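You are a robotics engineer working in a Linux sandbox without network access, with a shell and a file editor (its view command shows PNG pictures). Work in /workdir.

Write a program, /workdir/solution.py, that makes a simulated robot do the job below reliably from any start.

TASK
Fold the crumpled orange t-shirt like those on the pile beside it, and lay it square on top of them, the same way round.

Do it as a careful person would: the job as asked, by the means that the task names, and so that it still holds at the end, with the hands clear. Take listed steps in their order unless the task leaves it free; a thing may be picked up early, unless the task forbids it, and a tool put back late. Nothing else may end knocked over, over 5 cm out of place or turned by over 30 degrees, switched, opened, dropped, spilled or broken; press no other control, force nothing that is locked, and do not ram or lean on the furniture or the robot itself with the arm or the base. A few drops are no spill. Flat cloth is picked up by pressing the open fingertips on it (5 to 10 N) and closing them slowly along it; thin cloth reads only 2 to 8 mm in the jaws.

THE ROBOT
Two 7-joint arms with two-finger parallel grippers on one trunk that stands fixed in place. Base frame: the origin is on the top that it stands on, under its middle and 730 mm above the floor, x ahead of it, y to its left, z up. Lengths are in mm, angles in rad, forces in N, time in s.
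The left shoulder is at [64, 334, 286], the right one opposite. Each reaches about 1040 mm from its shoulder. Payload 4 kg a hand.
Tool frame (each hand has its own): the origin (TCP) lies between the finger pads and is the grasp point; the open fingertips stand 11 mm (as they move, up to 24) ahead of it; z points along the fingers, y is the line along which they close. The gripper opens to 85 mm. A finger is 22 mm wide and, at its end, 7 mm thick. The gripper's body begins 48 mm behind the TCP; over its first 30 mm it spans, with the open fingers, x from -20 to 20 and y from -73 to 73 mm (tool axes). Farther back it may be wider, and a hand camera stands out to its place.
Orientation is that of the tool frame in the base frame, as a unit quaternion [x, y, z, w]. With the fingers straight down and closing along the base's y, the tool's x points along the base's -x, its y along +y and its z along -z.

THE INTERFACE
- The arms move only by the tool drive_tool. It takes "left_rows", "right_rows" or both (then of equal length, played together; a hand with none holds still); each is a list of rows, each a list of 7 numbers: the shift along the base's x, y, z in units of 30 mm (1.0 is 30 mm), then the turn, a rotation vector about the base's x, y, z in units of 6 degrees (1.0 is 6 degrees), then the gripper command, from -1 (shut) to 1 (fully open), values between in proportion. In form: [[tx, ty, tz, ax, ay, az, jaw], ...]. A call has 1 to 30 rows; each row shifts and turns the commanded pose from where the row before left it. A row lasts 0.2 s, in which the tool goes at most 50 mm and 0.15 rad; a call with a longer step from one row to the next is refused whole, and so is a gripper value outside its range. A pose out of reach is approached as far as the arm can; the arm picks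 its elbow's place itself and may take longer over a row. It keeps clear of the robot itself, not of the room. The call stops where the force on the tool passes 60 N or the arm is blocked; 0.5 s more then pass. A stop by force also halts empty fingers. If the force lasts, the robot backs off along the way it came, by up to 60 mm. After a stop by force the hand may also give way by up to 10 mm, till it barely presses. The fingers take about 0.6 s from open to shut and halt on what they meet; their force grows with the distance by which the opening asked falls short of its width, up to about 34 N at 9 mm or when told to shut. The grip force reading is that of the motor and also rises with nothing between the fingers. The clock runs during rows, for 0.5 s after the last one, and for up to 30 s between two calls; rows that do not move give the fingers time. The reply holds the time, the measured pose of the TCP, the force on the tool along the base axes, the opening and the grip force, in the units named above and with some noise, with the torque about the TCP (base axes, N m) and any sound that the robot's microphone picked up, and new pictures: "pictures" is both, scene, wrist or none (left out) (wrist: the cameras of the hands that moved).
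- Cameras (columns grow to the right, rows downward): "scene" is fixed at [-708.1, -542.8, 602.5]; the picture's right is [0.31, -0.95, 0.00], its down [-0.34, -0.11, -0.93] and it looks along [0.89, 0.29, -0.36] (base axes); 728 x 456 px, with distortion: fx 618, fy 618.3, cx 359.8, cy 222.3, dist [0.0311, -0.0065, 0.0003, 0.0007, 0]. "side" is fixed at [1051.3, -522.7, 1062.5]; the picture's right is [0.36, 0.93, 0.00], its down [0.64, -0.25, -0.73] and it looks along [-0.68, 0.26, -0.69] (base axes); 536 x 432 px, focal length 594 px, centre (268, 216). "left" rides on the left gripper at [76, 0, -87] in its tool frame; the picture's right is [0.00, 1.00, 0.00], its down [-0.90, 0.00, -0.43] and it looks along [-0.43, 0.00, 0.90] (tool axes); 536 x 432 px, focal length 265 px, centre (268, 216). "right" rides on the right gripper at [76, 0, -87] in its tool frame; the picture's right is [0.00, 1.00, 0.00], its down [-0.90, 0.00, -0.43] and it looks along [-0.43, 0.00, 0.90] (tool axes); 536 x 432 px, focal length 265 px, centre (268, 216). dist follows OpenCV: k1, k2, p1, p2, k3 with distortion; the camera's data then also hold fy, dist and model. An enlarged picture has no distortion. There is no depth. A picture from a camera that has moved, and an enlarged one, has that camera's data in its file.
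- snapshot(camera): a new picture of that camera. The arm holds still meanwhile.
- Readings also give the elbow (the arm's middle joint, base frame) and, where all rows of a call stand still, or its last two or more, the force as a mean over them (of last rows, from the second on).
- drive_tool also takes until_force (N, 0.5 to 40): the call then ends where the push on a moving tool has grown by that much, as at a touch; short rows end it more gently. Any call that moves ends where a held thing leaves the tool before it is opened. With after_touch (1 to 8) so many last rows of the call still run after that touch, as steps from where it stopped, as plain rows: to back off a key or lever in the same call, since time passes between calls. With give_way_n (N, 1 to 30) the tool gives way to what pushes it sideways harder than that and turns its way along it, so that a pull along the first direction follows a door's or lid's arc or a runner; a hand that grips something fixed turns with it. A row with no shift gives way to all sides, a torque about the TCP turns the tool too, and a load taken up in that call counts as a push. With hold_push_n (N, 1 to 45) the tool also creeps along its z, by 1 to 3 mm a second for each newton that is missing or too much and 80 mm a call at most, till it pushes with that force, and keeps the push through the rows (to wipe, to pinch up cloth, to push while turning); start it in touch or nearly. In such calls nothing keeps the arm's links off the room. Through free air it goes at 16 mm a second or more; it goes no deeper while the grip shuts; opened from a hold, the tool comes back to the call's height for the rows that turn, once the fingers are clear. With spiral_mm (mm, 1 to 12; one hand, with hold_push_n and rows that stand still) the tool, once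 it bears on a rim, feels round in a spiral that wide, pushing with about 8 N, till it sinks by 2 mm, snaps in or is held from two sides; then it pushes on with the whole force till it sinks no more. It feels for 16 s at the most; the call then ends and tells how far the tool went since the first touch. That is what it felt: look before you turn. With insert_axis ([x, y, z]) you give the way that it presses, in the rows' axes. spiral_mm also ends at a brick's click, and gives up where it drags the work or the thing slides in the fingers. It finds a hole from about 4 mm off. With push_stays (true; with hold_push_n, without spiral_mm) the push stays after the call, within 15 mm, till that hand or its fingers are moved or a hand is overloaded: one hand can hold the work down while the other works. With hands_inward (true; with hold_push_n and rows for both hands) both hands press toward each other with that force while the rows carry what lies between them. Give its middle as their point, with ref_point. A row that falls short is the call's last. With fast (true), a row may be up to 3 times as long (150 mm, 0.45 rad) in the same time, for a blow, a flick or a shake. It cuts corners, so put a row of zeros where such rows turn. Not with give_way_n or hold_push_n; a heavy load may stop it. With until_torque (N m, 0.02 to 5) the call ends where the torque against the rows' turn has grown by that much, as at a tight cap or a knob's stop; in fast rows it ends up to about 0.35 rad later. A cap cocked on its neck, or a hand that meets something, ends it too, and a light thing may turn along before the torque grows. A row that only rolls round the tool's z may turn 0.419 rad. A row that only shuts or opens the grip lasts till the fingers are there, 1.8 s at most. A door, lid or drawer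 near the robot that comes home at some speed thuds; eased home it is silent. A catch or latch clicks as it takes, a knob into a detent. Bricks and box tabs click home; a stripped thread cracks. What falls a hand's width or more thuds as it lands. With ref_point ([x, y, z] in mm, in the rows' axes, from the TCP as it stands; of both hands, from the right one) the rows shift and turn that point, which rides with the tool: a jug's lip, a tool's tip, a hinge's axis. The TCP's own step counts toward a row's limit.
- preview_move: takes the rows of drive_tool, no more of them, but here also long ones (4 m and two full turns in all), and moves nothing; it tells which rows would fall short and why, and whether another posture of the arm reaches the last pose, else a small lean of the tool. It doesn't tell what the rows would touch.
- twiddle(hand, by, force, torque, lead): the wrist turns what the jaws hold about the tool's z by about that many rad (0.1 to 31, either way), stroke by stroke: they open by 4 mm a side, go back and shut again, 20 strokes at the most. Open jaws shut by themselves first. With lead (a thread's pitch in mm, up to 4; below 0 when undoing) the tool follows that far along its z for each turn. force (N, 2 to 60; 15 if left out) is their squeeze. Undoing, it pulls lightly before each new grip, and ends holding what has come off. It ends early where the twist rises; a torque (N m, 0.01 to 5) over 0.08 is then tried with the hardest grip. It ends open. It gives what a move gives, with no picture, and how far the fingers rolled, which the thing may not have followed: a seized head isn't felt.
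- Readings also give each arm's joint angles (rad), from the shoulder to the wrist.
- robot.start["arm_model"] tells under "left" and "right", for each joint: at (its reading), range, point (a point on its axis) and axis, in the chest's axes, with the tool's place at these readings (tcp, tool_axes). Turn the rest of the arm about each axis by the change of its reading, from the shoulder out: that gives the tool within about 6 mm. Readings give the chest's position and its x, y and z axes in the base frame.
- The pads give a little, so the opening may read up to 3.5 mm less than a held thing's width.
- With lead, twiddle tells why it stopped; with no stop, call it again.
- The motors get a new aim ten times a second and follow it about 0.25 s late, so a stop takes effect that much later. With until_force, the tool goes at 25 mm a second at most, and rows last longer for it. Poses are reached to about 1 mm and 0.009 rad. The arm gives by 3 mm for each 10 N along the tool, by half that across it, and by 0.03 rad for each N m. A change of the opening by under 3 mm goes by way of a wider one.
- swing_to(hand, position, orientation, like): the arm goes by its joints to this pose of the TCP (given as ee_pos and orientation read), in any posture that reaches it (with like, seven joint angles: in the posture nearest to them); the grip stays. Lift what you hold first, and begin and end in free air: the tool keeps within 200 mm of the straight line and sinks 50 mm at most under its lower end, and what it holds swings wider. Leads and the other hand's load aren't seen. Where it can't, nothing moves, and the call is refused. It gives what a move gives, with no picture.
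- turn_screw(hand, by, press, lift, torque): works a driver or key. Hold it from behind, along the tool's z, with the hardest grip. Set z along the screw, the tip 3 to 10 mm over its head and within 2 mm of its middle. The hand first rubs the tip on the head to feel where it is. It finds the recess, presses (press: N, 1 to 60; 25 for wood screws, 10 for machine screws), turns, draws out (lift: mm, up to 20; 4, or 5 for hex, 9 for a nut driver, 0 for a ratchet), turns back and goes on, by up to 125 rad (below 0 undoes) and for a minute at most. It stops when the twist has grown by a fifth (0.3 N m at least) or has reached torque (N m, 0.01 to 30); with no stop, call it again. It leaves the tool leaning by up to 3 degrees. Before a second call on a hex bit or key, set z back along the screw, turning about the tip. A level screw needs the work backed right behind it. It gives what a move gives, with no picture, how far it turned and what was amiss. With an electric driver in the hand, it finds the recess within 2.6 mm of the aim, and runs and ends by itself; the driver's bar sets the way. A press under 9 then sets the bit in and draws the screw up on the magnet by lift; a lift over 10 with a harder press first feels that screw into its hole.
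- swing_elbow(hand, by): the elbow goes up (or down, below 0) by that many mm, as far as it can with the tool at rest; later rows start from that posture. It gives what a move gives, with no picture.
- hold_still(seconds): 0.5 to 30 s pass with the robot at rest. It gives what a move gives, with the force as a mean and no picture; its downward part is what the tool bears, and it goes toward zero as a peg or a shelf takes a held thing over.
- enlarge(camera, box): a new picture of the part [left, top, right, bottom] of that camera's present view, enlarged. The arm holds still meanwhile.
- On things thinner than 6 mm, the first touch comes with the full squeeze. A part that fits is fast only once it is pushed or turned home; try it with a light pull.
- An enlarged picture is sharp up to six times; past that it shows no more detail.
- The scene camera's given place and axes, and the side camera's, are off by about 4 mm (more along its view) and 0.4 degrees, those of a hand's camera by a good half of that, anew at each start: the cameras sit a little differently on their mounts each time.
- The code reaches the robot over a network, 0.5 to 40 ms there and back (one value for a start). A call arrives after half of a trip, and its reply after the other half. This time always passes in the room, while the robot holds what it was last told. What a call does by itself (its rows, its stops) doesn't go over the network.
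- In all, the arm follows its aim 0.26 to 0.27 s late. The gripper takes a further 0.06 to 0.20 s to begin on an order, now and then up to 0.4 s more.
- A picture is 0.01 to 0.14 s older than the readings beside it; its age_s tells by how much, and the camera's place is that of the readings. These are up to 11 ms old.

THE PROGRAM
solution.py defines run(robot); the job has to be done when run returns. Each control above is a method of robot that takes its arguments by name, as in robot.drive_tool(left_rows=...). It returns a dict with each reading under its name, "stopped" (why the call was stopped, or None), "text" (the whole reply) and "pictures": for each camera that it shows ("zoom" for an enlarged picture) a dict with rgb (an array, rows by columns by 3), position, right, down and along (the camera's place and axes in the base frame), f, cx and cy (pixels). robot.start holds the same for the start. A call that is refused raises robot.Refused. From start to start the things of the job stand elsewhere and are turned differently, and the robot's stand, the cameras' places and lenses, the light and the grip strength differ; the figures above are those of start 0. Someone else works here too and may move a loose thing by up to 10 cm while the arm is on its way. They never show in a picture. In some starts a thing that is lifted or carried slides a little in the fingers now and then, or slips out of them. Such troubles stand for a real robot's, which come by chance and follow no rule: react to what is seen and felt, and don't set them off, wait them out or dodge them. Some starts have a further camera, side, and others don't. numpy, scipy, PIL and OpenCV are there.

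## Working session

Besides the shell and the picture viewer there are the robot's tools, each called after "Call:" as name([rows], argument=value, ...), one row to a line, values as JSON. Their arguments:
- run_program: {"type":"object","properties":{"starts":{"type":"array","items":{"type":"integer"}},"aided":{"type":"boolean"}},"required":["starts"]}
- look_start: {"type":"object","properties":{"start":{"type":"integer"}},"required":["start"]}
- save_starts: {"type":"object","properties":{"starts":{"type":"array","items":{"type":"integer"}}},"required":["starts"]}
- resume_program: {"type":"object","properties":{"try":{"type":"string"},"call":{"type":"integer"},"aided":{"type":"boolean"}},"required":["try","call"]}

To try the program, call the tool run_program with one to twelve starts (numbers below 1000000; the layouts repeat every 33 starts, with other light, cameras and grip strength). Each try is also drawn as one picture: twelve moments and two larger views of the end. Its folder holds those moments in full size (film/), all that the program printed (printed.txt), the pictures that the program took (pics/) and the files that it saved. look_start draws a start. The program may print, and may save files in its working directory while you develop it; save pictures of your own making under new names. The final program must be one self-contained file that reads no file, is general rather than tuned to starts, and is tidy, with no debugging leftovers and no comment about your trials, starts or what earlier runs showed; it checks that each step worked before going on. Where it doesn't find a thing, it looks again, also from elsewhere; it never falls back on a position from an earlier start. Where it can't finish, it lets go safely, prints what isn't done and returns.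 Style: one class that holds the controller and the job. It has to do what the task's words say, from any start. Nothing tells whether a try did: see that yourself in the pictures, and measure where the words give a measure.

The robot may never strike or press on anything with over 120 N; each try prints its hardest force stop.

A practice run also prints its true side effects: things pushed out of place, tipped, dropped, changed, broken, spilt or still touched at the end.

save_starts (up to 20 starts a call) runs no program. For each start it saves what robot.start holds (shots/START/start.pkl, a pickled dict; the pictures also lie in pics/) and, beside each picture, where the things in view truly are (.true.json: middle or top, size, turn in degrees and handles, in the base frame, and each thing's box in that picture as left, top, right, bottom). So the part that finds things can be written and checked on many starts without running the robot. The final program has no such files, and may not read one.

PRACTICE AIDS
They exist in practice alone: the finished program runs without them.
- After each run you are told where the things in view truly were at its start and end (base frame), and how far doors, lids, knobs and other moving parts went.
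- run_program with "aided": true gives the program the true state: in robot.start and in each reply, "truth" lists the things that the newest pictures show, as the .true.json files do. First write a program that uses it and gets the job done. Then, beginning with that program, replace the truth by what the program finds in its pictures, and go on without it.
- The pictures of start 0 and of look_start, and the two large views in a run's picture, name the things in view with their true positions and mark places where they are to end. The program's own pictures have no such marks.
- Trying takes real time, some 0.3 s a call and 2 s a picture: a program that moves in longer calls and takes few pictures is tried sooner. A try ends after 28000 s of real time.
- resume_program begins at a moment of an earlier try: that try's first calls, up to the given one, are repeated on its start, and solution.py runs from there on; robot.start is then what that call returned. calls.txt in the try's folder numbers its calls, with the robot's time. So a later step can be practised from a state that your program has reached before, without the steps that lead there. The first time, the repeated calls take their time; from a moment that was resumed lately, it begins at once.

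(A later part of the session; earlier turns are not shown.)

```bash
cd /workdir; cat src/d_job.py
```

```text
    # ---- gripping ----

    def pinch(self, grips, opening, others=None):
        """Make sure from above that the cloth is still there, press the open fingertips on it, close them slowly and lift."""
        self.look({hand: grip + 70 * UP for hand, grip in grips.items()}, others)
        self.check_unmoved(grips)
        empty, on_pile = list(grips), any(grip[2] > self.pile_top for grip in grips.values())
        for _ in range(3):
            self.jaw.update(dict.fromkeys(empty, opening))
            for height in (55, 35, 12, 0):
                self.step({hand: grip + height * UP for hand, grip in grips.items()})
            if on_pile:
                self.send()
            for share in np.linspace(0, 1, 9):
                self.jaw.update(dict.fromkeys(empty, opening * (1 - share)))
                self.step({hand: grips[hand] - share * UP + 0.005 * np.cos(8 * np.pi * share) * TWIST for hand in empty})
            if on_pile:
                self.send(grips, hold_push_n=8)
            else:
                self.send()
            for share in (0.06, 0.2, 0.5, 1):
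                self.step({hand: grip + share * TEST_LIFT * UP for hand, grip in grips.items()})
            try:
                self.send()
            except RuntimeError:
                self.take_bearings()
                if all(map(self.holds, grips)):
                    raise
            empty, opening = [hand for hand in grips if not self.holds(hand)], opening + 8
            if not empty:
                return
            self.jaw.update(dict.fromkeys(empty, opening))
            self.queue({hand: np.array([self.pose[hand], grip + TEST_LIFT * UP]) for hand, grip in grips.items()})
        self.release(grips)
        self.send()
        raise RuntimeError("the fingers do not get hold of the cloth")

    def holds(self, hand):
        return self.jaw[hand] == 0 and self.reply[hand + "_width"] > 1.2

    def check_hold(self, *hands):
        if not all(map(self.holds, hands)):
            raise RuntimeError("the cloth slipped out of the fingers")

    def release(self, hands, opening=24.0):
        """Open the fingers and draw the hands back along them."""
        self.step()
        self.jaw.update(dict.fromkeys(hands, opening))
        self.step()
        self.step()
        back = {hand: [*-60 * tool_axes(self.pose[hand])[2], 0, 0, 0] for hand in hands}
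        self.queue({hand: np.array([self.pose[hand], self.pose[hand] + back[hand]]) for hand in hands}, 31.0, 0)

    def drape(self, ways, pace, outcome):
        """Carry the cloth to its site, lay it down leg by leg and let it go. A site on the pile moves with the pile."""
        self.state = "loose"
        self.queue({hand: way[:TRANSIT + 1] for hand, way in ways.items()}, 65.0, 2)
        self.send(pictures="wrist")
        self.check_hold(*ways)
        self.state, self.pictures = outcome, [self.sorted_out(hand) for hand in HANDS]
        self.straighten()
        shift = self.follow_pile()
        if outcome == "laid" and shift.any():
            self.shift(HANDS, (*shift, 0))
            ways, self.shirt = {hand: way + [*shift, 0, 0, 0, 0] for hand, way in ways.items()}, self.shirt + shift
        ways = self.over_pile(ways)
        for first in range(TRANSIT, len(ways["left"]) - 1, LEG):
            self.queue({hand: way[first:first + LEG + 1] for hand, way in ways.items()}, pace)
            if len(self.rows["left"]) > 10:
                self.send()
        self.release(HANDS)
        self.send()

    # ---- looking ----

    def look(self, poses, others=None):
        """Take the open hands to these poses and keep their pictures, with the robot itself masked out."""
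        self.jaw.update(dict.fromkeys(poses, 85.0))
        self.travel({**(others or {}), **poses})
        self.send(pictures="wrist")
        self.pictures = [self.sorted_out(hand) for hand in poses]
        self.straighten()
        return self.pictures

    def sorted_out(self, hand):
        picture = dict(self.reply["pictures"][hand])
        other = arm_shape(OTHER[hand], self.pose[OTHER[hand]])[0]
        robot = own_fingers(picture) | hidden(picture, other, ARM_RADII + 5)
        return {**picture, "materials": materials(picture) * ~robot[..., None], "light": tints(picture)[..., 2].copy()}

    def look_at(self, point, **view):
        hand = handier(point)
        return self.look({hand: vantage(hand, point, **view)}, {OTHER[hand]: self.aside(OTHER[hand])})

    def inside(self, points):
        """How far points lie inside the table's edge."""
        return sample(self.table + 1000, self.area, points) - 1000

    def off_pile(self, points):
        return beyond(points, self.pile, PACKET)

    def lowest(self, points):
        """How low a hand may let go of the cloth, for the pile's sake."""
        return self.pile_top + RELEASE_HEIGHT - 2 * np.maximum(self.off_pile(points) - 35, 0)

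    def shirt_map(self, centre, reach, z=6.0):
        """Cells round a place at height z, the shirt on them, a field (1 on it, -1 off it, 0 unknown) and its print."""
        cells = grid(centre, reach)
        cloth, bare, printed = cloth_map(self.pictures, cells, z)
        if z < self.pile_top:
            for picture, height in itertools.product(self.pictures, np.linspace(z, self.pile_top, 3)):
                eye = np.asarray(picture["position"])
                cloth &= self.off_pile(cells + (eye[:2] - cells) * (height - z) / (eye[2] - z)) > 14
        inside = self.inside(cells)
        cloth = biggest(cloth & (inside > -60))
        field = cloth * 1.0 - (bare & (inside > 0))
        self.known = cells, field, z
        return cells, cloth, field, printed

    def check_unmoved(self, grips):
        cells, field, z = self.known
        for grip in grips.values():
            near = length(cells - grip[:2]) < 60
            orange, wood, _ = np.any([layers(picture, cells[near][None], z) for picture in self.pictures], 0)[:, 0]
            agreement = (orange * 1.0 - wood) * field[near]
            if (agreement < 0).sum() > 0.3 * max((agreement != 0).sum(), 300):
                raise RuntimeError("the shirt has been moved")

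    def follow_pile(self):
        """Where the last pictures show bare wood in the pile's place, find the pile anew. Tell how far it has gone."""
        cells = grid(self.pile[:2], 300)
        cloth, bare, _ = cloth_map(self.pictures, cells, self.pile_top - 8)
        if bare[np.abs(self.off_pile(cells) + 20) < 10].mean() < 0.12:
            return np.zeros(2)
        frame, _ = fit_outline(cells, cloth * 1.0 - bare, OUTLINE, self.pile[2] + np.array([-0.1, 0, 0.1]))
        shift, self.pile = frame[:2] - self.pile[:2], np.array([*frame[:2], self.pile[2]])
        return shift

    def see_pile(self, place):
        """Look at the print on the pile from two sides, which tells its frame and its height. Tell whether it is there."""
        sightings = []
        for side in (-80, 80):
            picture, = self.look_at(place + side * heading(azimuth(handier(place), place) + np.pi / 2), z=330.0, ahead=60.0)
            cells = grid(place, 260)
            cloth, _, printed = cloth_map([picture], cells, self.pile_top)
            frame, match = find_print(cells, printed)
            off = beyond(cells, frame, PACKET)
            if match < 0.25 or cloth[off < -10].mean() < 0.8 or cloth[np.abs(off - 45) < 15].mean() > 0.5:
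                return False
            sightings.append((picture["position"], [*placed([WORDS], frame)[0], self.pile_top]))
        *words, top = crossing(*np.swapaxes(sightings, 0, 1))
        self.pile_top += 0.6 * (top - self.pile_top)
        self.pile = np.array([*placed([-WORDS], (*words, frame[2]))[0], frame[2]])
        return True

    def survey(self):
        """Find the table, the pile and the shirt, looking in more directions until all are seen."""
        seen, cells = [], grid((300, 0), 900, 5.0)
        for hand in HANDS:
            self.swing(hand, outlook(hand, -0.45 * np.sign(SHOULDER[hand][1]), 260.0, 0.5, 500.0))
        for turn, radius, lean in ((-0.45, 260.0, 0.5), (0.45, 300.0, 0.6), (1.2, 240.0, 0.3), (-1.55, 160.0, 0.22)):
            seen += self.look({hand: outlook(hand, turn * np.sign(SHOULDER[hand][1]), radius, lean, 500.0) for hand in HANDS})
            self.table = depth_inside(table_map(seen, self.area), 5.0)
            cloth, _, printed = cloth_map(seen, cells, 30.0)
            labels, count = ndimage.label(ndimage.binary_opening(cloth & (self.inside(cells) > -150), iterations=5))
            heaps = sorted((labels == label for label in range(1, count + 1)), key=lambda heap: -heap.sum())[:3]
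            heaps = [heap for heap in heaps if heap.sum() > 500]
            if len(heaps) > 1 and turn != -0.45:
                break
        for heap in sorted(heaps, key=lambda heap: -(printed & heap).sum()):
            if self.see_pile(cells[heap].mean(0)):
                break
        else:
            raise RuntimeError("the pile is not to be seen")
        self.pictures = seen = seen + self.pictures
        cells, cloth, _, _ = self.shirt_map((300, 0), 900, 15.0)
        if cloth.sum() < 1500:
            raise RuntimeError("the shirt is not to be seen")
        self.shirt = cells[cloth].mean(0)
        seen += self.look_at(self.shirt, ahead=60.0)
        self.table = depth_inside(table_map(seen, self.area, self.off_pile(self.area) < 15), 5.0)
        self.plan()

    # ---- planning ----

    def slack(self, poses):
        """The arms' margins, also to the pile and to whatever may stand beside the table, away from the pile."""
        found = [margins(poses)]
        for hand, pose in poses.items() if self.pile is not None else ():
            centres, radii = arm_shape(hand, pose)[0][..., 4:, :], ARM_RADII[4:]
            xy, above = centres[..., :2], centres[..., 2] - radii
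            inside, off = self.inside(xy) - radii, self.off_pile(xy) - radii
            beside = np.minimum(np.maximum(inside + 40, above - 220), np.maximum(inside + 130, above - 430))
            found += [np.maximum(beside, np.minimum(280 - off, above)), np.maximum(off, 3 * (above - self.pile_top - 8))]
        return joined(found)

    def strain(self, frames, moment):
        """What it costs the arms to be at this moment in each of the frames; a z of 0 stands for a pinch."""
        poses, aims, costs = {}, {}, 0
        for hand, (across, along, z, turn, tilt) in moment.items():
            xy, tipped = np.moveaxis(placed([(across, along), np.add((across, along), tilt)], frames), 1, 0)
            yaw = facing(hand, xy, frames[:, 2] + turn, 2.6)
            costs += lack(xy[:, :1], min(80, self.pile[0] - 200) if z else 80)
            if z:
                poses[hand] = posed(hand, xy, np.maximum(z, self.lowest(xy)), yaw)
                costs += 1500 * length(poses[hand][:, 4:]) ** 2
                poses[hand][:, 4:] += tipped - xy
            else:
                aims[hand] = xy, yaw
        grips = pinch_poses(aims)
        return costs + sum(6000 * length(grip[:, 4:]) ** 2 for grip in grips.values()) + lack(self.slack({**poses, **grips}), 40)

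    def site(self, cloth, overhang, stages, near):
        """The cost and the best frame for a step with these moments, if possible near another frame.

        cloth: the points that the shirt covers, each of which may pass the edge of the free table by its overhang.
        """
        trunk = trunk_distance(np.dstack([self.area, np.full(self.table.shape, 50)]))
        free = np.minimum.reduce([self.table, np.maximum(self.off_pile(self.area) - 15, -30), 2 * trunk]) + 1000

        def best_of(frames):
            room = sample(free, self.area, placed(cloth, frames)) - 1000
            costs = (80 * lack(room + overhang, 0) + 2 * (np.maximum(20 - room, 0) ** 2).sum(-1)) / len(cloth)
            turn = np.abs(wrap(frames[:, 2] - near[2]))
            costs += 400 * turn ** 2 + 6000 * np.maximum(turn - 1.3, 0) ** 2 + 0.004 * length(frames[:, :2] - near[:2]) ** 2
            for moment, count in zip(stages, itertools.chain((4000, 1500), itertools.repeat(700))):
                keep = np.argsort(costs)[:count]
                frames, costs = frames[keep], costs[keep] + self.strain(frames[keep], moment)
            return costs.min(), frames[np.argmin(costs)]

        origins = self.area[::7, ::7][(self.table[::7, ::7] > -10) & (self.area[::7, ::7, 0] > 40) & (length(self.area[::7, ::7]) < 750)]
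        cost, frame = best_of(np.array([(*xy, angle) for xy in origins for angle in np.arange(-np.pi, np.pi, 0.2)]))
        for step in (12.0, 4.0):
            cost, frame = best_of(frame + np.array(list(itertools.product(range(-3, 4), repeat=3))) * step * [1, 1, 0.005])
        return cost, frame

    def plan(self):
        """Choose where on the table each step takes place, from the last one back to the first."""
        def last_cost(option):
            return sum(self.strain(self.pile[None], moment)[0] for moment in moments(*option, SIDE_STEPS[[0, 1, -1]] + self.pile_top * np.array([0, 1, 0])))

        pinch = [(0, 0, 0)]
        lasts = sorted(itertools.product(ORDERS, map(side_holds, SIDES)), key=last_cost)[:2]
        cloth = covering(HALVED)
        overhangs = [np.interp(cloth[:, 0] * np.sign(holds[0, 0]), (-215, -130, -95, 135, 215), (28, 24, -15, -15, 40)) for _, holds in lasts]
        for hands in ORDERS:
            stages = moments(hands, SHOULDER_HOLDS, HALVING_STEPS[[-1, 2, 0]], np.pi / 2)
            sites = [self.site(cloth, overhang, moments(*last, pinch) + stages, self.pile) for last, overhang in zip(lasts, overhangs)]
            self.halvings[hands] = min(((cost + last_cost(last), frame) for (cost, frame), last in zip(sites, lasts)), key=lambda site: site[0])

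        cloth = covering(np.vstack([(175, -290), (250, -9), SHOULDERS[1:]]))
        overhang = np.minimum(60, 0.7 * length(cloth - np.clip(cloth, SHOULDER_HOLDS[1], SHOULDER_HOLDS[0])) - 45)
        trail, level = covering(np.array([(0, -10), (70, 50), (80, 300), (0, 380), (-80, 300), (-70, 50)], float)), (0, 0)
        for hem, top in ORDERS:
            sites = []
            for hands, (later, halving) in self.halvings.items():
                stages = moments(hands, SHOULDER_HOLDS, pinch, np.pi / 2) + moments((hem, top), DIAGONAL_HOLDS, DIAGONAL_STEPS[::-1])
                cost, frame = self.site(cloth, overhang, stages, halving)
                sites.append((later + cost, frame))
            cost, diagonal = min(sites, key=lambda site: site[0])
            ends = placed(DIAGONAL_HOLDS, diagonal)
            stages = [{hem: (-25, 50, 0, 0, level), top: (*TRAIL_END, 0, level)}, {hem: (25, 50, 0, 0, level)}, {top: (*TRAIL_START, 0, level)}]
            more, frame = self.site(trail, 0.15 * trail[:, 1] - 40, stages, np.array([*ends[0], bearing(ends[1] - ends[0])]))
            self.openings[top] = cost + more, frame, diagonal

    def over_pile(self, ways):
        return {hand: way + np.maximum(self.lowest(way[:, :2]) - way[:, 2], 0)[:, None] * UP for hand, way in ways.items()}

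    def smoothed(self, ways):
        """The ways of a carry, with the hands' lean and the course of the transit eased."""
        steps = np.arange(len(ways["left"]))
        leans = np.eye(12).reshape(12, 2, 1, 6)[[4, 5, 10, 11]] * NUDGE * np.ones((len(steps), 1))
        shifts = np.eye(2, 6)[:, None, None] * np.sin(np.pi * np.minimum(steps / TRANSIT, 1))[:, None] * np.ones((2, 1, 1))
        return eased(self.over_pile(ways), np.concatenate([leans, shifts]), lambda tried: lack(self.slack(tried), 30), np.arange(0.5, 6))

    def carry_cost(self, ways):
        return lack(self.slack(ways), 30).mean() + sum(500 * (way[:, 4:] ** 2).mean() + 20 * ((way[:, 3] - azimuth(hand, way)) ** 2).mean()
                                                       for hand, way in ways.items())

    # ---- the job ----

    def trail_yaw(self, top):
        """The yaw with which a hand lays the trail; it is undone by TRAIL_TWIST on the way to the diagonal."""
        _, trail, diagonal = self.openings[top]
        hem, tip = placed(DIAGONAL_HOLDS, diagonal)
        return grip_yaw(top, trail[:2], trail[2] + TRAIL_TWIST, tip, wrap(bearing(tip - hem) - trail[2]) - TRAIL_TWIST)

    def pick_up(self, cells, cloth, field):
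        """Take the shirt by a sleeve that lies flat, else by a corner that is known, else by the tip that sticks out most."""
        points, level = cells[cloth & (self.off_pile(cells) > 30)], 0.0
        fits = [(*fit_outline(cells, field, side_holds(side, SLEEVE), TURNS), side) for side in SIDES]
        frame, score, side = max(fits, key=lambda fit: fit[1])
        if score > 0.76:
            self.corner = placed(SLEEVE[3:4] * (side, 1), frame)[0]
        if len(points) < 200:
            hold, outward, level = self.pile[:2], self.pile[2], self.pile_top + 12
        else:
            away = length(points - self.shirt) + 3 * np.minimum(self.inside(points) - 10, 0)
            if self.corner is not None:
                away -= 3 * np.maximum(length(points - self.corner) - 40, 0)
            hold, outward = tip_hold(cells[cloth], points[np.argmax(away)], 16.0)

        def grip(hand):
            yaw = outward + self.trail_yaw(hand) - self.openings[hand][1][2] - TRAIL_TWIST
            return pinch_pose(hand, hold, azimuth(hand, hold) + np.clip(wrap(yaw - azimuth(hand, hold)), -2.75, 2.75), level)

        top = min(HANDS, key=lambda hand: self.openings[hand][0] + 10 * lack(self.slack({hand: grip(hand)}), 25) + 6000 * length(grip(hand)[4:]) ** 2)
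        self.corner = None
        self.pinch({top: grip(top)}, 40.0, {OTHER[top]: self.aside(OTHER[top])})

    def put_down(self, hand):
        """Lay what one hand holds along the trail's site and let go, so that its lowest corner can be taken next."""
        here, (far, middle, near) = self.pose[hand][:3], placed([(0, 330), (0, 200), (0, 70)], self.openings[hand][1])
        self.travel({OTHER[hand]: self.aside(OTHER[hand])})
        self.follow(hand, [[*here[:2], max(here[2], 300)], [*far, 360], [*near, 60]], posed(hand, near, 60)[3])
        self.release([hand], 40.0)
        self.shirt, self.corner = middle, far
        self.send()

    def spread(self, top):
        """Let the shirt hang from one hand, trail it, take its lowest corner too and lay it down stretched between both."""
        hem, (_, trail, diagonal), yaw = OTHER[top], self.openings[top], self.trail_yaw(top)
        here, (start, end) = self.pose[top][:3], placed([TRAIL_START[:2], TRAIL_END[:2]], trail)
        centre = self.shirt if here[2] < 150 else here[:2]
        self.follow(top, [[*blend(here[:2], centre, 0.6), max(220, here[2])], [*blend(centre, start, 0.4), max(480, here[2])],
                          [*start, TRAIL_START[2]]], yaw, 80.0, 2)
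        self.shirt, self.state = start, "loose"
        self.send()
        self.check_hold(top)
        self.step()
        self.follow(top, [[*end, TRAIL_END[2]]], yaw)
        self.look({hem: vantage(hem, placed([(0, 60)], trail)[0], 280.0, 70.0)})
        self.check_hold(top)

        cells, cloth, _, _ = self.shirt_map(placed([(0, 100)], trail)[0], 260)
        points = cells[cloth]
        along = local(points, trail)[:, 1]
        if (along < 170).sum() < 100:
            self.put_down(top)
            return
        hold, outward = tip_hold(points[along < along.min() + 150], points[np.argmin(along)], 32.0)
        keys = bar_keys(diagonal, DIAGONAL_HOLDS, DIAGONAL_STEPS, 34 + 0.85 * max(along.min() - 45, 0))
        angle, ends = keys[0][3], placed(DIAGONAL_HOLDS, diagonal)
        turn = wrap(angle - outward - np.pi)
        hem_yaw = grip_yaw(hem, hold, outward, ends[0], turn)
        self.pinch({hem: pinch_pose(hem, hold, hem_yaw)}, 38.0)
        turns = {hem: hem_yaw + turn - angle, top: yaw - TRAIL_TWIST - angle + wrap(angle - trail[2])}
        self.shirt, self.corner = placed([(0, 30)], diagonal)[0], ends[0]
        self.drape(self.smoothed(bar_ways({hem: self.pose[hem], top: self.pose[top]}, keys[:1], keys[1:], turns)), 48.0, "loose")

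    def refold(self, options, steps, level, turn, opening, outcome):
        """Pinch two holds with the hands turned so far from their line, lift the shirt and lay it down by the steps.

        options: the hands, the places where they pinch, which holds of the shirt those are, the frame to lay it in, its cost.
        """
        tries = []
        for (hands, places, holds, frame, cost), flips in itertools.product(options, itertools.product((0, np.pi), repeat=2)):
            keys, angle = bar_keys(frame, holds, steps, 5.0), bearing(places[1] - places[0])
            grips = pinch_poses({hand: (place, facing(hand, place, angle + flip + turn, np.pi))
                                 for hand, place, flip in zip(hands, places, flips)}, level)
            rise = [*blend(places.mean(0), self.shirt, 0.6), keys[0][2] - 20, angle, keys[0][4], 0]
            ways = bar_ways({hand: grip + TEST_LIFT * UP for hand, grip in grips.items()}, [rise, keys[0]], keys[1:])
            tries.append((0.05 * self.carry_cost(self.over_pile(ways)) + 0.2 * (cost + lack(self.slack(grips), 25)), ways, grips, frame))
        tries = [(cost, self.smoothed(ways), grips, frame) for cost, ways, grips, frame in sorted(tries, key=lambda tried: tried[0])[:3]]
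        _, ways, grips, frame = min(tries, key=lambda tried: tried[0] + self.carry_cost(tried[1]))
        self.pinch(grips, opening)
        self.shirt, self.corner = frame[:2], None
        self.drape(ways, 30.0, outcome)

    def halve(self, frame):
        """Lift the shirt by its shoulders and lay it to and fro, so that its lower half ends under its chest."""
        places = placed(SHOULDER_HOLDS, frame)
        options = [(hands, places, SHOULDER_HOLDS, site, cost) for hands, (cost, site) in self.halvings.items()]
        self.refold(options, HALVING_STEPS, 0.0, np.pi / 2, 38.0, "halved")

    def lay_on_pile(self, frame, level):
        """Lift the halved shirt by one side's fold and lay it to and fro on the pile, so that both sides end underneath.

        Where it lies on the pile already, it is taken farther in, to keep the fingers off the pile's edge.
        """
        inset, self.lays = 20.0 * bool(level), self.lays + 1
        fold, collar = np.mean([extent(self.halved, across) for across in (-60, 60)], 0)
        goal = np.array([*placed([(0, 4 - (fold + collar) / 2)], self.pile)[0], self.pile[2]])
        options = []
        for hands, side in itertools.product(ORDERS, SIDES):
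            holds = SIDE_HOLDS + [(-inset, extent(self.halved, side * 90)[0] + PACKET[1] + inset / 2), (-inset, 0)]
            options.append((hands, placed(side_holds(side, holds), frame), side_holds(side, holds), goal, 0))
        steps = SIDE_STEPS + (0, self.pile_top, 0) + np.outer([1, 0.7, 0.3, 0, 0], (inset, -inset, 0))
        self.refold(options, steps, level, 0.0, 44.0, "laid")

    def lies_square(self, frame, points):
        """Whether the packet is square on the pile; each new try is judged a little more leniently."""
        errors = self.off_pile(points).max() / 34, abs(local(frame[:2], self.pile)[0]) / 30, abs(wrap(frame[2] - self.pile[2])) / 0.17
        return max(errors) < 0.8 + 0.2 * self.lays

    def advance(self):
        """See how the shirt lies and take the step that comes next. Tell whether the job is done."""
        for hand in filter(self.holds, HANDS):
            self.spread(hand)
            return False
        if not self.openings:
            self.survey()
        else:
            self.look_at(self.shirt, **({"z": 330.0, "ahead": 60.0} if self.off_pile(self.shirt) < 0 else {}))
        level = self.pile_top + 12 if self.off_pile(self.shirt) < 0 else 0.0
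        cells, cloth, field, printed = self.shirt_map(self.shirt, 380, level + 6)
        if cloth.sum() < 1500:
            self.openings = {}
            raise RuntimeError("the shirt is not where it was")
        points = cells[cloth]
        self.shirt = points[np.argmin(length(points - points.mean(0)))]
        frame, match = find_print(cells, printed & ndimage.binary_dilation(cloth, iterations=8))
        if self.state == "laid" and match > 0.25 and self.off_pile(points).max() < 70:
            if self.lies_square(frame, points):
                return True
            self.lay_on_pile(frame, level)
        elif self.state == "halved" and match > 0.25 and is_halved(cells, field, frame):
            self.halved = local(points, frame)
            self.lay_on_pile(frame, level)
        else:
            frame, score = fit_outline(cells, field, SHOULDERS, TURNS)
            if not level and score > 0.66 and (length(cells[printed] - frame[:2]) < 130).sum() > 80:
                self.halve(frame)
            else:
                self.pick_up(cells, cloth, field)
        return False

    def recover(self, keep):
        """After a step has failed, leave the shirt in one hand at most, or put it down, and take the free hands aside."""
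        self.call("hold_still", seconds=0.5)
        self.take_bearings()
        aloft = [hand for hand in HANDS if self.holds(hand) and self.pose[hand][2] > self.pile_top + 90]
        keepers = sorted(aloft, key=lambda hand: self.openings[hand][0])[:1]
        for hand in sorted(HANDS, key=lambda hand: (hand in keepers, -self.pose[hand][2])):
            if hand in keepers and keep:
                break
            try:
                if hand in keepers:
                    self.put_down(hand)
                self.release([hand], 40.0)
                self.travel({hand: self.aside(hand)})
                self.send()
            except (RuntimeError, self.robot.Refused):
                self.take_bearings()
                self.call("drive_tool", **{hand + "_rows": [[0, 0, 0, 0, 0, 0, 0]]})
                self.take_bearings()
                self.swing(hand, self.aside(hand))
        self.straighten()

    def run(self):
        failed = False
        for _ in range(STEPS):
            try:
                if self.advance():
                    return
                failed = False
            except (RuntimeError, ValueError, self.robot.Refused) as trouble:
                print("Going on from a new look:", trouble)
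                self.recover(keep=not failed)
                failed = True
        self.recover(keep=False)
        print("Not done: the shirt does not lie folded and square on the pile.")


STEPS = 14
```

```bash
cd /workdir; cat src/dev_log.py dev/e11.py; cat dev/vis.py; cat dev/ed.py
```

```text
import time as _time, sys as _sys, traceback as _tb
_LOG = []


def note(*a):
    with np.printoptions(precision=2, suppress=True, linewidth=220):
        print(*a, file=_LOG[0], flush=True)


def _logged(name):
    f = globals()[name]

    def g(*a, **k):
        r = f(*a, **k); note('  >', name, r); return r
    globals()[name] = g


for _n in ('find_print', 'fit_outline', 'tip_hold', 'crossing'): _logged(_n)


class DevMixin:
    def __init__(self, robot):
        self._t0 = _time.time(); self._n = 0; _LOG[:] = [open('log.txt', 'w')]; self.stage = 'start'; self._cpu = _time.process_time()
        super().__init__(robot)

    def call(self, name, **k):
        cpu = _time.process_time() - self._cpu
        try: r = super().call(name, **k)
        except Exception as e: note('REFUSED', name, e); raise
        self._n += 1
        if name in ('snapshot', 'enlarge'):
            note(f'#{self._n} {name} {k}')
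        else:
            n = len(k.get('left_rows', k.get('right_rows', [])))
            note(f"#{self._n} [{_time.time()-self._t0:.0f} t={r.get('t')} cpu {cpu:.1f}] {name} n={n}", {a: b for a, b in k.items() if 'rows' not in a and name == 'drive_tool'})
            for h in HANDS:
                if h + '_ee_pos' in r:
                    m = self.measured(h)
                    note(f"     {h[0]} {m[:3].round()} {m[3:].round(2)} err {(m-self.pose[h])[:3].round(1)} {np.degrees((rotation(m)*rotation(self.pose[h]).inv()).magnitude()):.1f} F{r[h+'_wrist_force']} w{r[h+'_width']} g{r[h+'_grasp_force']} q{np.round(r[h+'_joint angles'],2)} E{length(arm_shape(h, m)[0][1] - r[h+'_elbow']):.0f}")
            for l in r['text'].split('\n'):
                if not l.startswith(('t:', 'left_', 'right_', 'chest', 'left joints', 'right joints')) and l: note('     !', l[:300])
        for t in r.get('truth', []):
            if 'crew' in t['name']:
                self.truth = t; note('     TRUTH', {a: b for a, b in t.items() if a not in ('name', 'box')})
            elif t['centre'][2] > 45: self.true_pile = t
        self._cpu = _time.process_time()
        return r

    def true_points(self, frame):
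        if not hasattr(self, 'truth'): return ''
        return 'abcdn ' + str(local(np.array(self.truth['own_corners'] + [self.truth['neck']], float)[:, :2], frame).round().tolist())

    def shot(self, tag, cams=False):
        note('SHOT', tag, self._n)
        if cams:
            for cam in ('scene', 'side'):
                if cam in self.robot.start['pictures']: self.call('snapshot', camera=cam)

    def shirt_map(self, centre, reach, z=6.0):
        r = super().shirt_map(centre, reach, z); who = _sys._getframe(1).f_code.co_name
        if who != 'survey':
            self.shot('trail' if who == 'spread' else 'after ' + self.stage, who == 'advance' and self.stage in ('halve', 'lay_on_pile'))
            f, m = find_print(r[0], r[3] & ndimage.binary_dilation(r[1], iterations=8))
            if m > .2:
                p = local(r[0][r[1]], f)
                note('  extents', [np.round(extent(p, x)).tolist() for x in (-150, -90, 0, 90, 150)], 'widths', [np.round(extent(p[:, ::-1], x)).tolist() for x in (-100, -40, 20, 70)], self.true_points(f))
                if z > 40: note('  END print', local(f[:2], self.pile).round(), round(wrap(f[2] - self.pile[2]), 2), 'out', self.off_pile(r[0][r[1]]).max().round(), self.true_points(self.pile))
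        return r

    def check_unmoved(self, grips):
        self.shot('hover ' + self.stage); super().check_unmoved(grips)

    def plan(self):
        t = _time.process_time(); super().plan()
        note('pile', self.pile, round(self.pile_top, 1), getattr(self, 'true_pile', None)); note('plans', round(_time.process_time() - t, 1), self.halvings, self.openings)

    def follow_pile(self):
        self.shot('hang ' + self.stage); cells = grid(self.pile[:2], 300); cloth, bare, _ = cloth_map(self.pictures, cells, self.pile_top - 8); band = np.abs(self.off_pile(cells) + 20) < 10
        if self.stage == 'lay_on_pile':
            f, m = fit_outline(cells, cloth * 1.0 - bare, OUTLINE, self.pile[2] + np.array([-0.1, 0, 0.1])); note('  pile fit', f - self.pile)
        r = super().follow_pile(); note('  pile band', bare[band].mean().round(3), cloth[band].mean().round(2), r); return r

    def drape(self, ways, *a):
        s = self.slack(ways); note("  drape", list(ways), [w[-1, [0, 1, 3]].round(1).tolist() for w in ways.values()], 'least margin', s.min().round(), 'at', np.unravel_index(s.argmin(), s.shape), 'lean', max(length(w[:, 4:]).max() for w in ways.values()).round(2))
        super().drape(ways, *a)

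    def advance(self):
        try: return super().advance()
        except (RuntimeError, self.robot.Refused) as e:
            note('TROUBLE', e); self.troubles = getattr(self, 'troubles', 0) + 1; self.shot('trouble', True); raise


def _staged(name):
    def g(self, *a, **k):
        self.stage = name; note('STAGE', name, [x for x in a if np.size(x) < 4]); self.stages = getattr(self, 'stages', []) + [name]
        return getattr(ShirtFolder, name)(self, *a, **k)
    setattr(DevMixin, name, g)


for _n in ('put_down', 'pick_up', 'spread', 'halve', 'lay_on_pile'): _staged(_n)


def _smoothed(self, ways):
    r = ShirtFolder.smoothed(self, ways); s = self.slack(r)
    note('    option', list(ways), [w[0, [0, 1, 3]].round(1).tolist() for w in r.values()], '->', [w[-1, [0, 1, 3]].round(1).tolist() for w in r.values()], round(self.carry_cost(ways)), round(self.carry_cost(r)), s.min().round(), list(map(int, np.unravel_index(s.argmin(), s.shape))))
    return r


DevMixin.smoothed = _smoothed


class Dev(DevMixin, ShirtFolder):
    def go(self):
        global STEPS
        STEPS = 7
        try: self.run()
        except KeyboardInterrupt: pass
        except Exception as e: note(_tb.format_exc()); print('ENDED', repr(e)[:150])
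        print(getattr(self, 'stages', None))

    def advance(self):
        if _time.time() - self._t0 > 1900 and self.stage != 'lay_on_pile': raise KeyboardInterrupt
        return super().advance()

    def lay_on_pile(self, *a):
        if 'lay_on_pile' in self.stages: raise KeyboardInterrupt
        DevMixin.lay_on_pile(self, *a)

    def pick_up(self, *a):
        if 'lay_on_pile' in getattr(self, 'stages', []): raise KeyboardInterrupt
        DevMixin.pick_up(self, *a)


def run(robot):
    Dev(robot).go()
"""vis.py RUNGLOB: replay the perception on every 'after' picture."""
import sys,json,re,importlib.util; sys.path.insert(0,'dev')
from st import *
import mock
spec=importlib.util.spec_from_file_location('S','/workdir/solution.py'); S=importlib.util.module_from_spec(spec); spec.loader.exec_module(S)
S._LOG[:]=[open('/dev/null','w')]
np.set_printoptions(precision=2,suppress=True,linewidth=200)
def load(f):
    p=json.load(open(f[:-4]+'.json')); p['rgb']=cv2.imread(f)[...,::-1].copy(); p['position']=np.array(p['position'])
    p['materials']=S.materials(p)*~S.own_fingers(p)[...,None]; p['light']=S.tints(p)[...,2].copy(); return p
def folder(s):
    x,y,a=mock.LAY[s%33]; a=np.radians(a); tb=lambda p:(np.asarray(p,float)-(x,y))@mock.R2(a)
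    f=S.ShirtFolder.__new__(S.ShirtFolder); f.area=S.grid((300,0),900,5.); T=tb(mock.TABLE)
    m=np.zeros(f.area.shape[:2],np.uint8); cv2.fillPoly(m,[((T-f.area[0,0])/5).round().astype(np.int32)[:,::-1]],1); f.table=S.depth_inside(m>0,5.)
    f.pile=np.array([*tb((0,0)),S.wrap(np.pi-a)]); f.pile_top=62.; return f
def views(globs,want):
    for run in [r for g in globs.split(',') for r in natural(g)]:
        f=folder(int(re.findall(r'start(\d+)',run)[0]))
        for tag,(files,tr) in stages(run).items():
            if want(tag):
                pics=[load(x) for x in files]; c=np.array(tr['centre'][:2])
                f.pictures=[min(pics,key=lambda p:S.length(S.project(p,np.array([*c,0]))-(268,150)))]
                yield run,tag,f,tr,c
if __name__=='__main__':
  for run,tag,f,tr,c in views(sys.argv[1],lambda t:t.startswith('after') and 'lay' not in t):
    cells,cloth,field,printed=f.shirt_map(c,380)
    fr,sc=S.fit_outline(cells,field,S.SHOULDERS,S.TURNS); out=[]
    for side in (1,-1):
        g,s=S.fit_outline(cells,field,S.side_holds(side,S.SLEEVE),S.TURNS); tip=S.placed(S.SLEEVE[3:4]*(side,1),g)[0]
        d=S.length(np.array(tr['own_corners'])[:,:2]-tip); out.append('%.2f %s%3d'%(s,'abcd'[d.argmin()],d.min()))
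    print(run[5:].ljust(12),tag.ljust(16),'sh %.2f print %4d'%(sc,(S.length(cells[printed]-fr[:2])<130).sum()),out)
import glob
def sub(a, b, files=None):
    """Replace a by b in the one source file that has it."""
    hits=[p for p in (files or sorted(glob.glob('/workdir/src/*.py'))) if a in open(p).read()]
    assert len(hits)==1, (hits,a)
    s=open(hits[0]).read(); assert s.count(a)==1,(s.count(a),a); open(hits[0],'w').write(s.replace(a,b))
```

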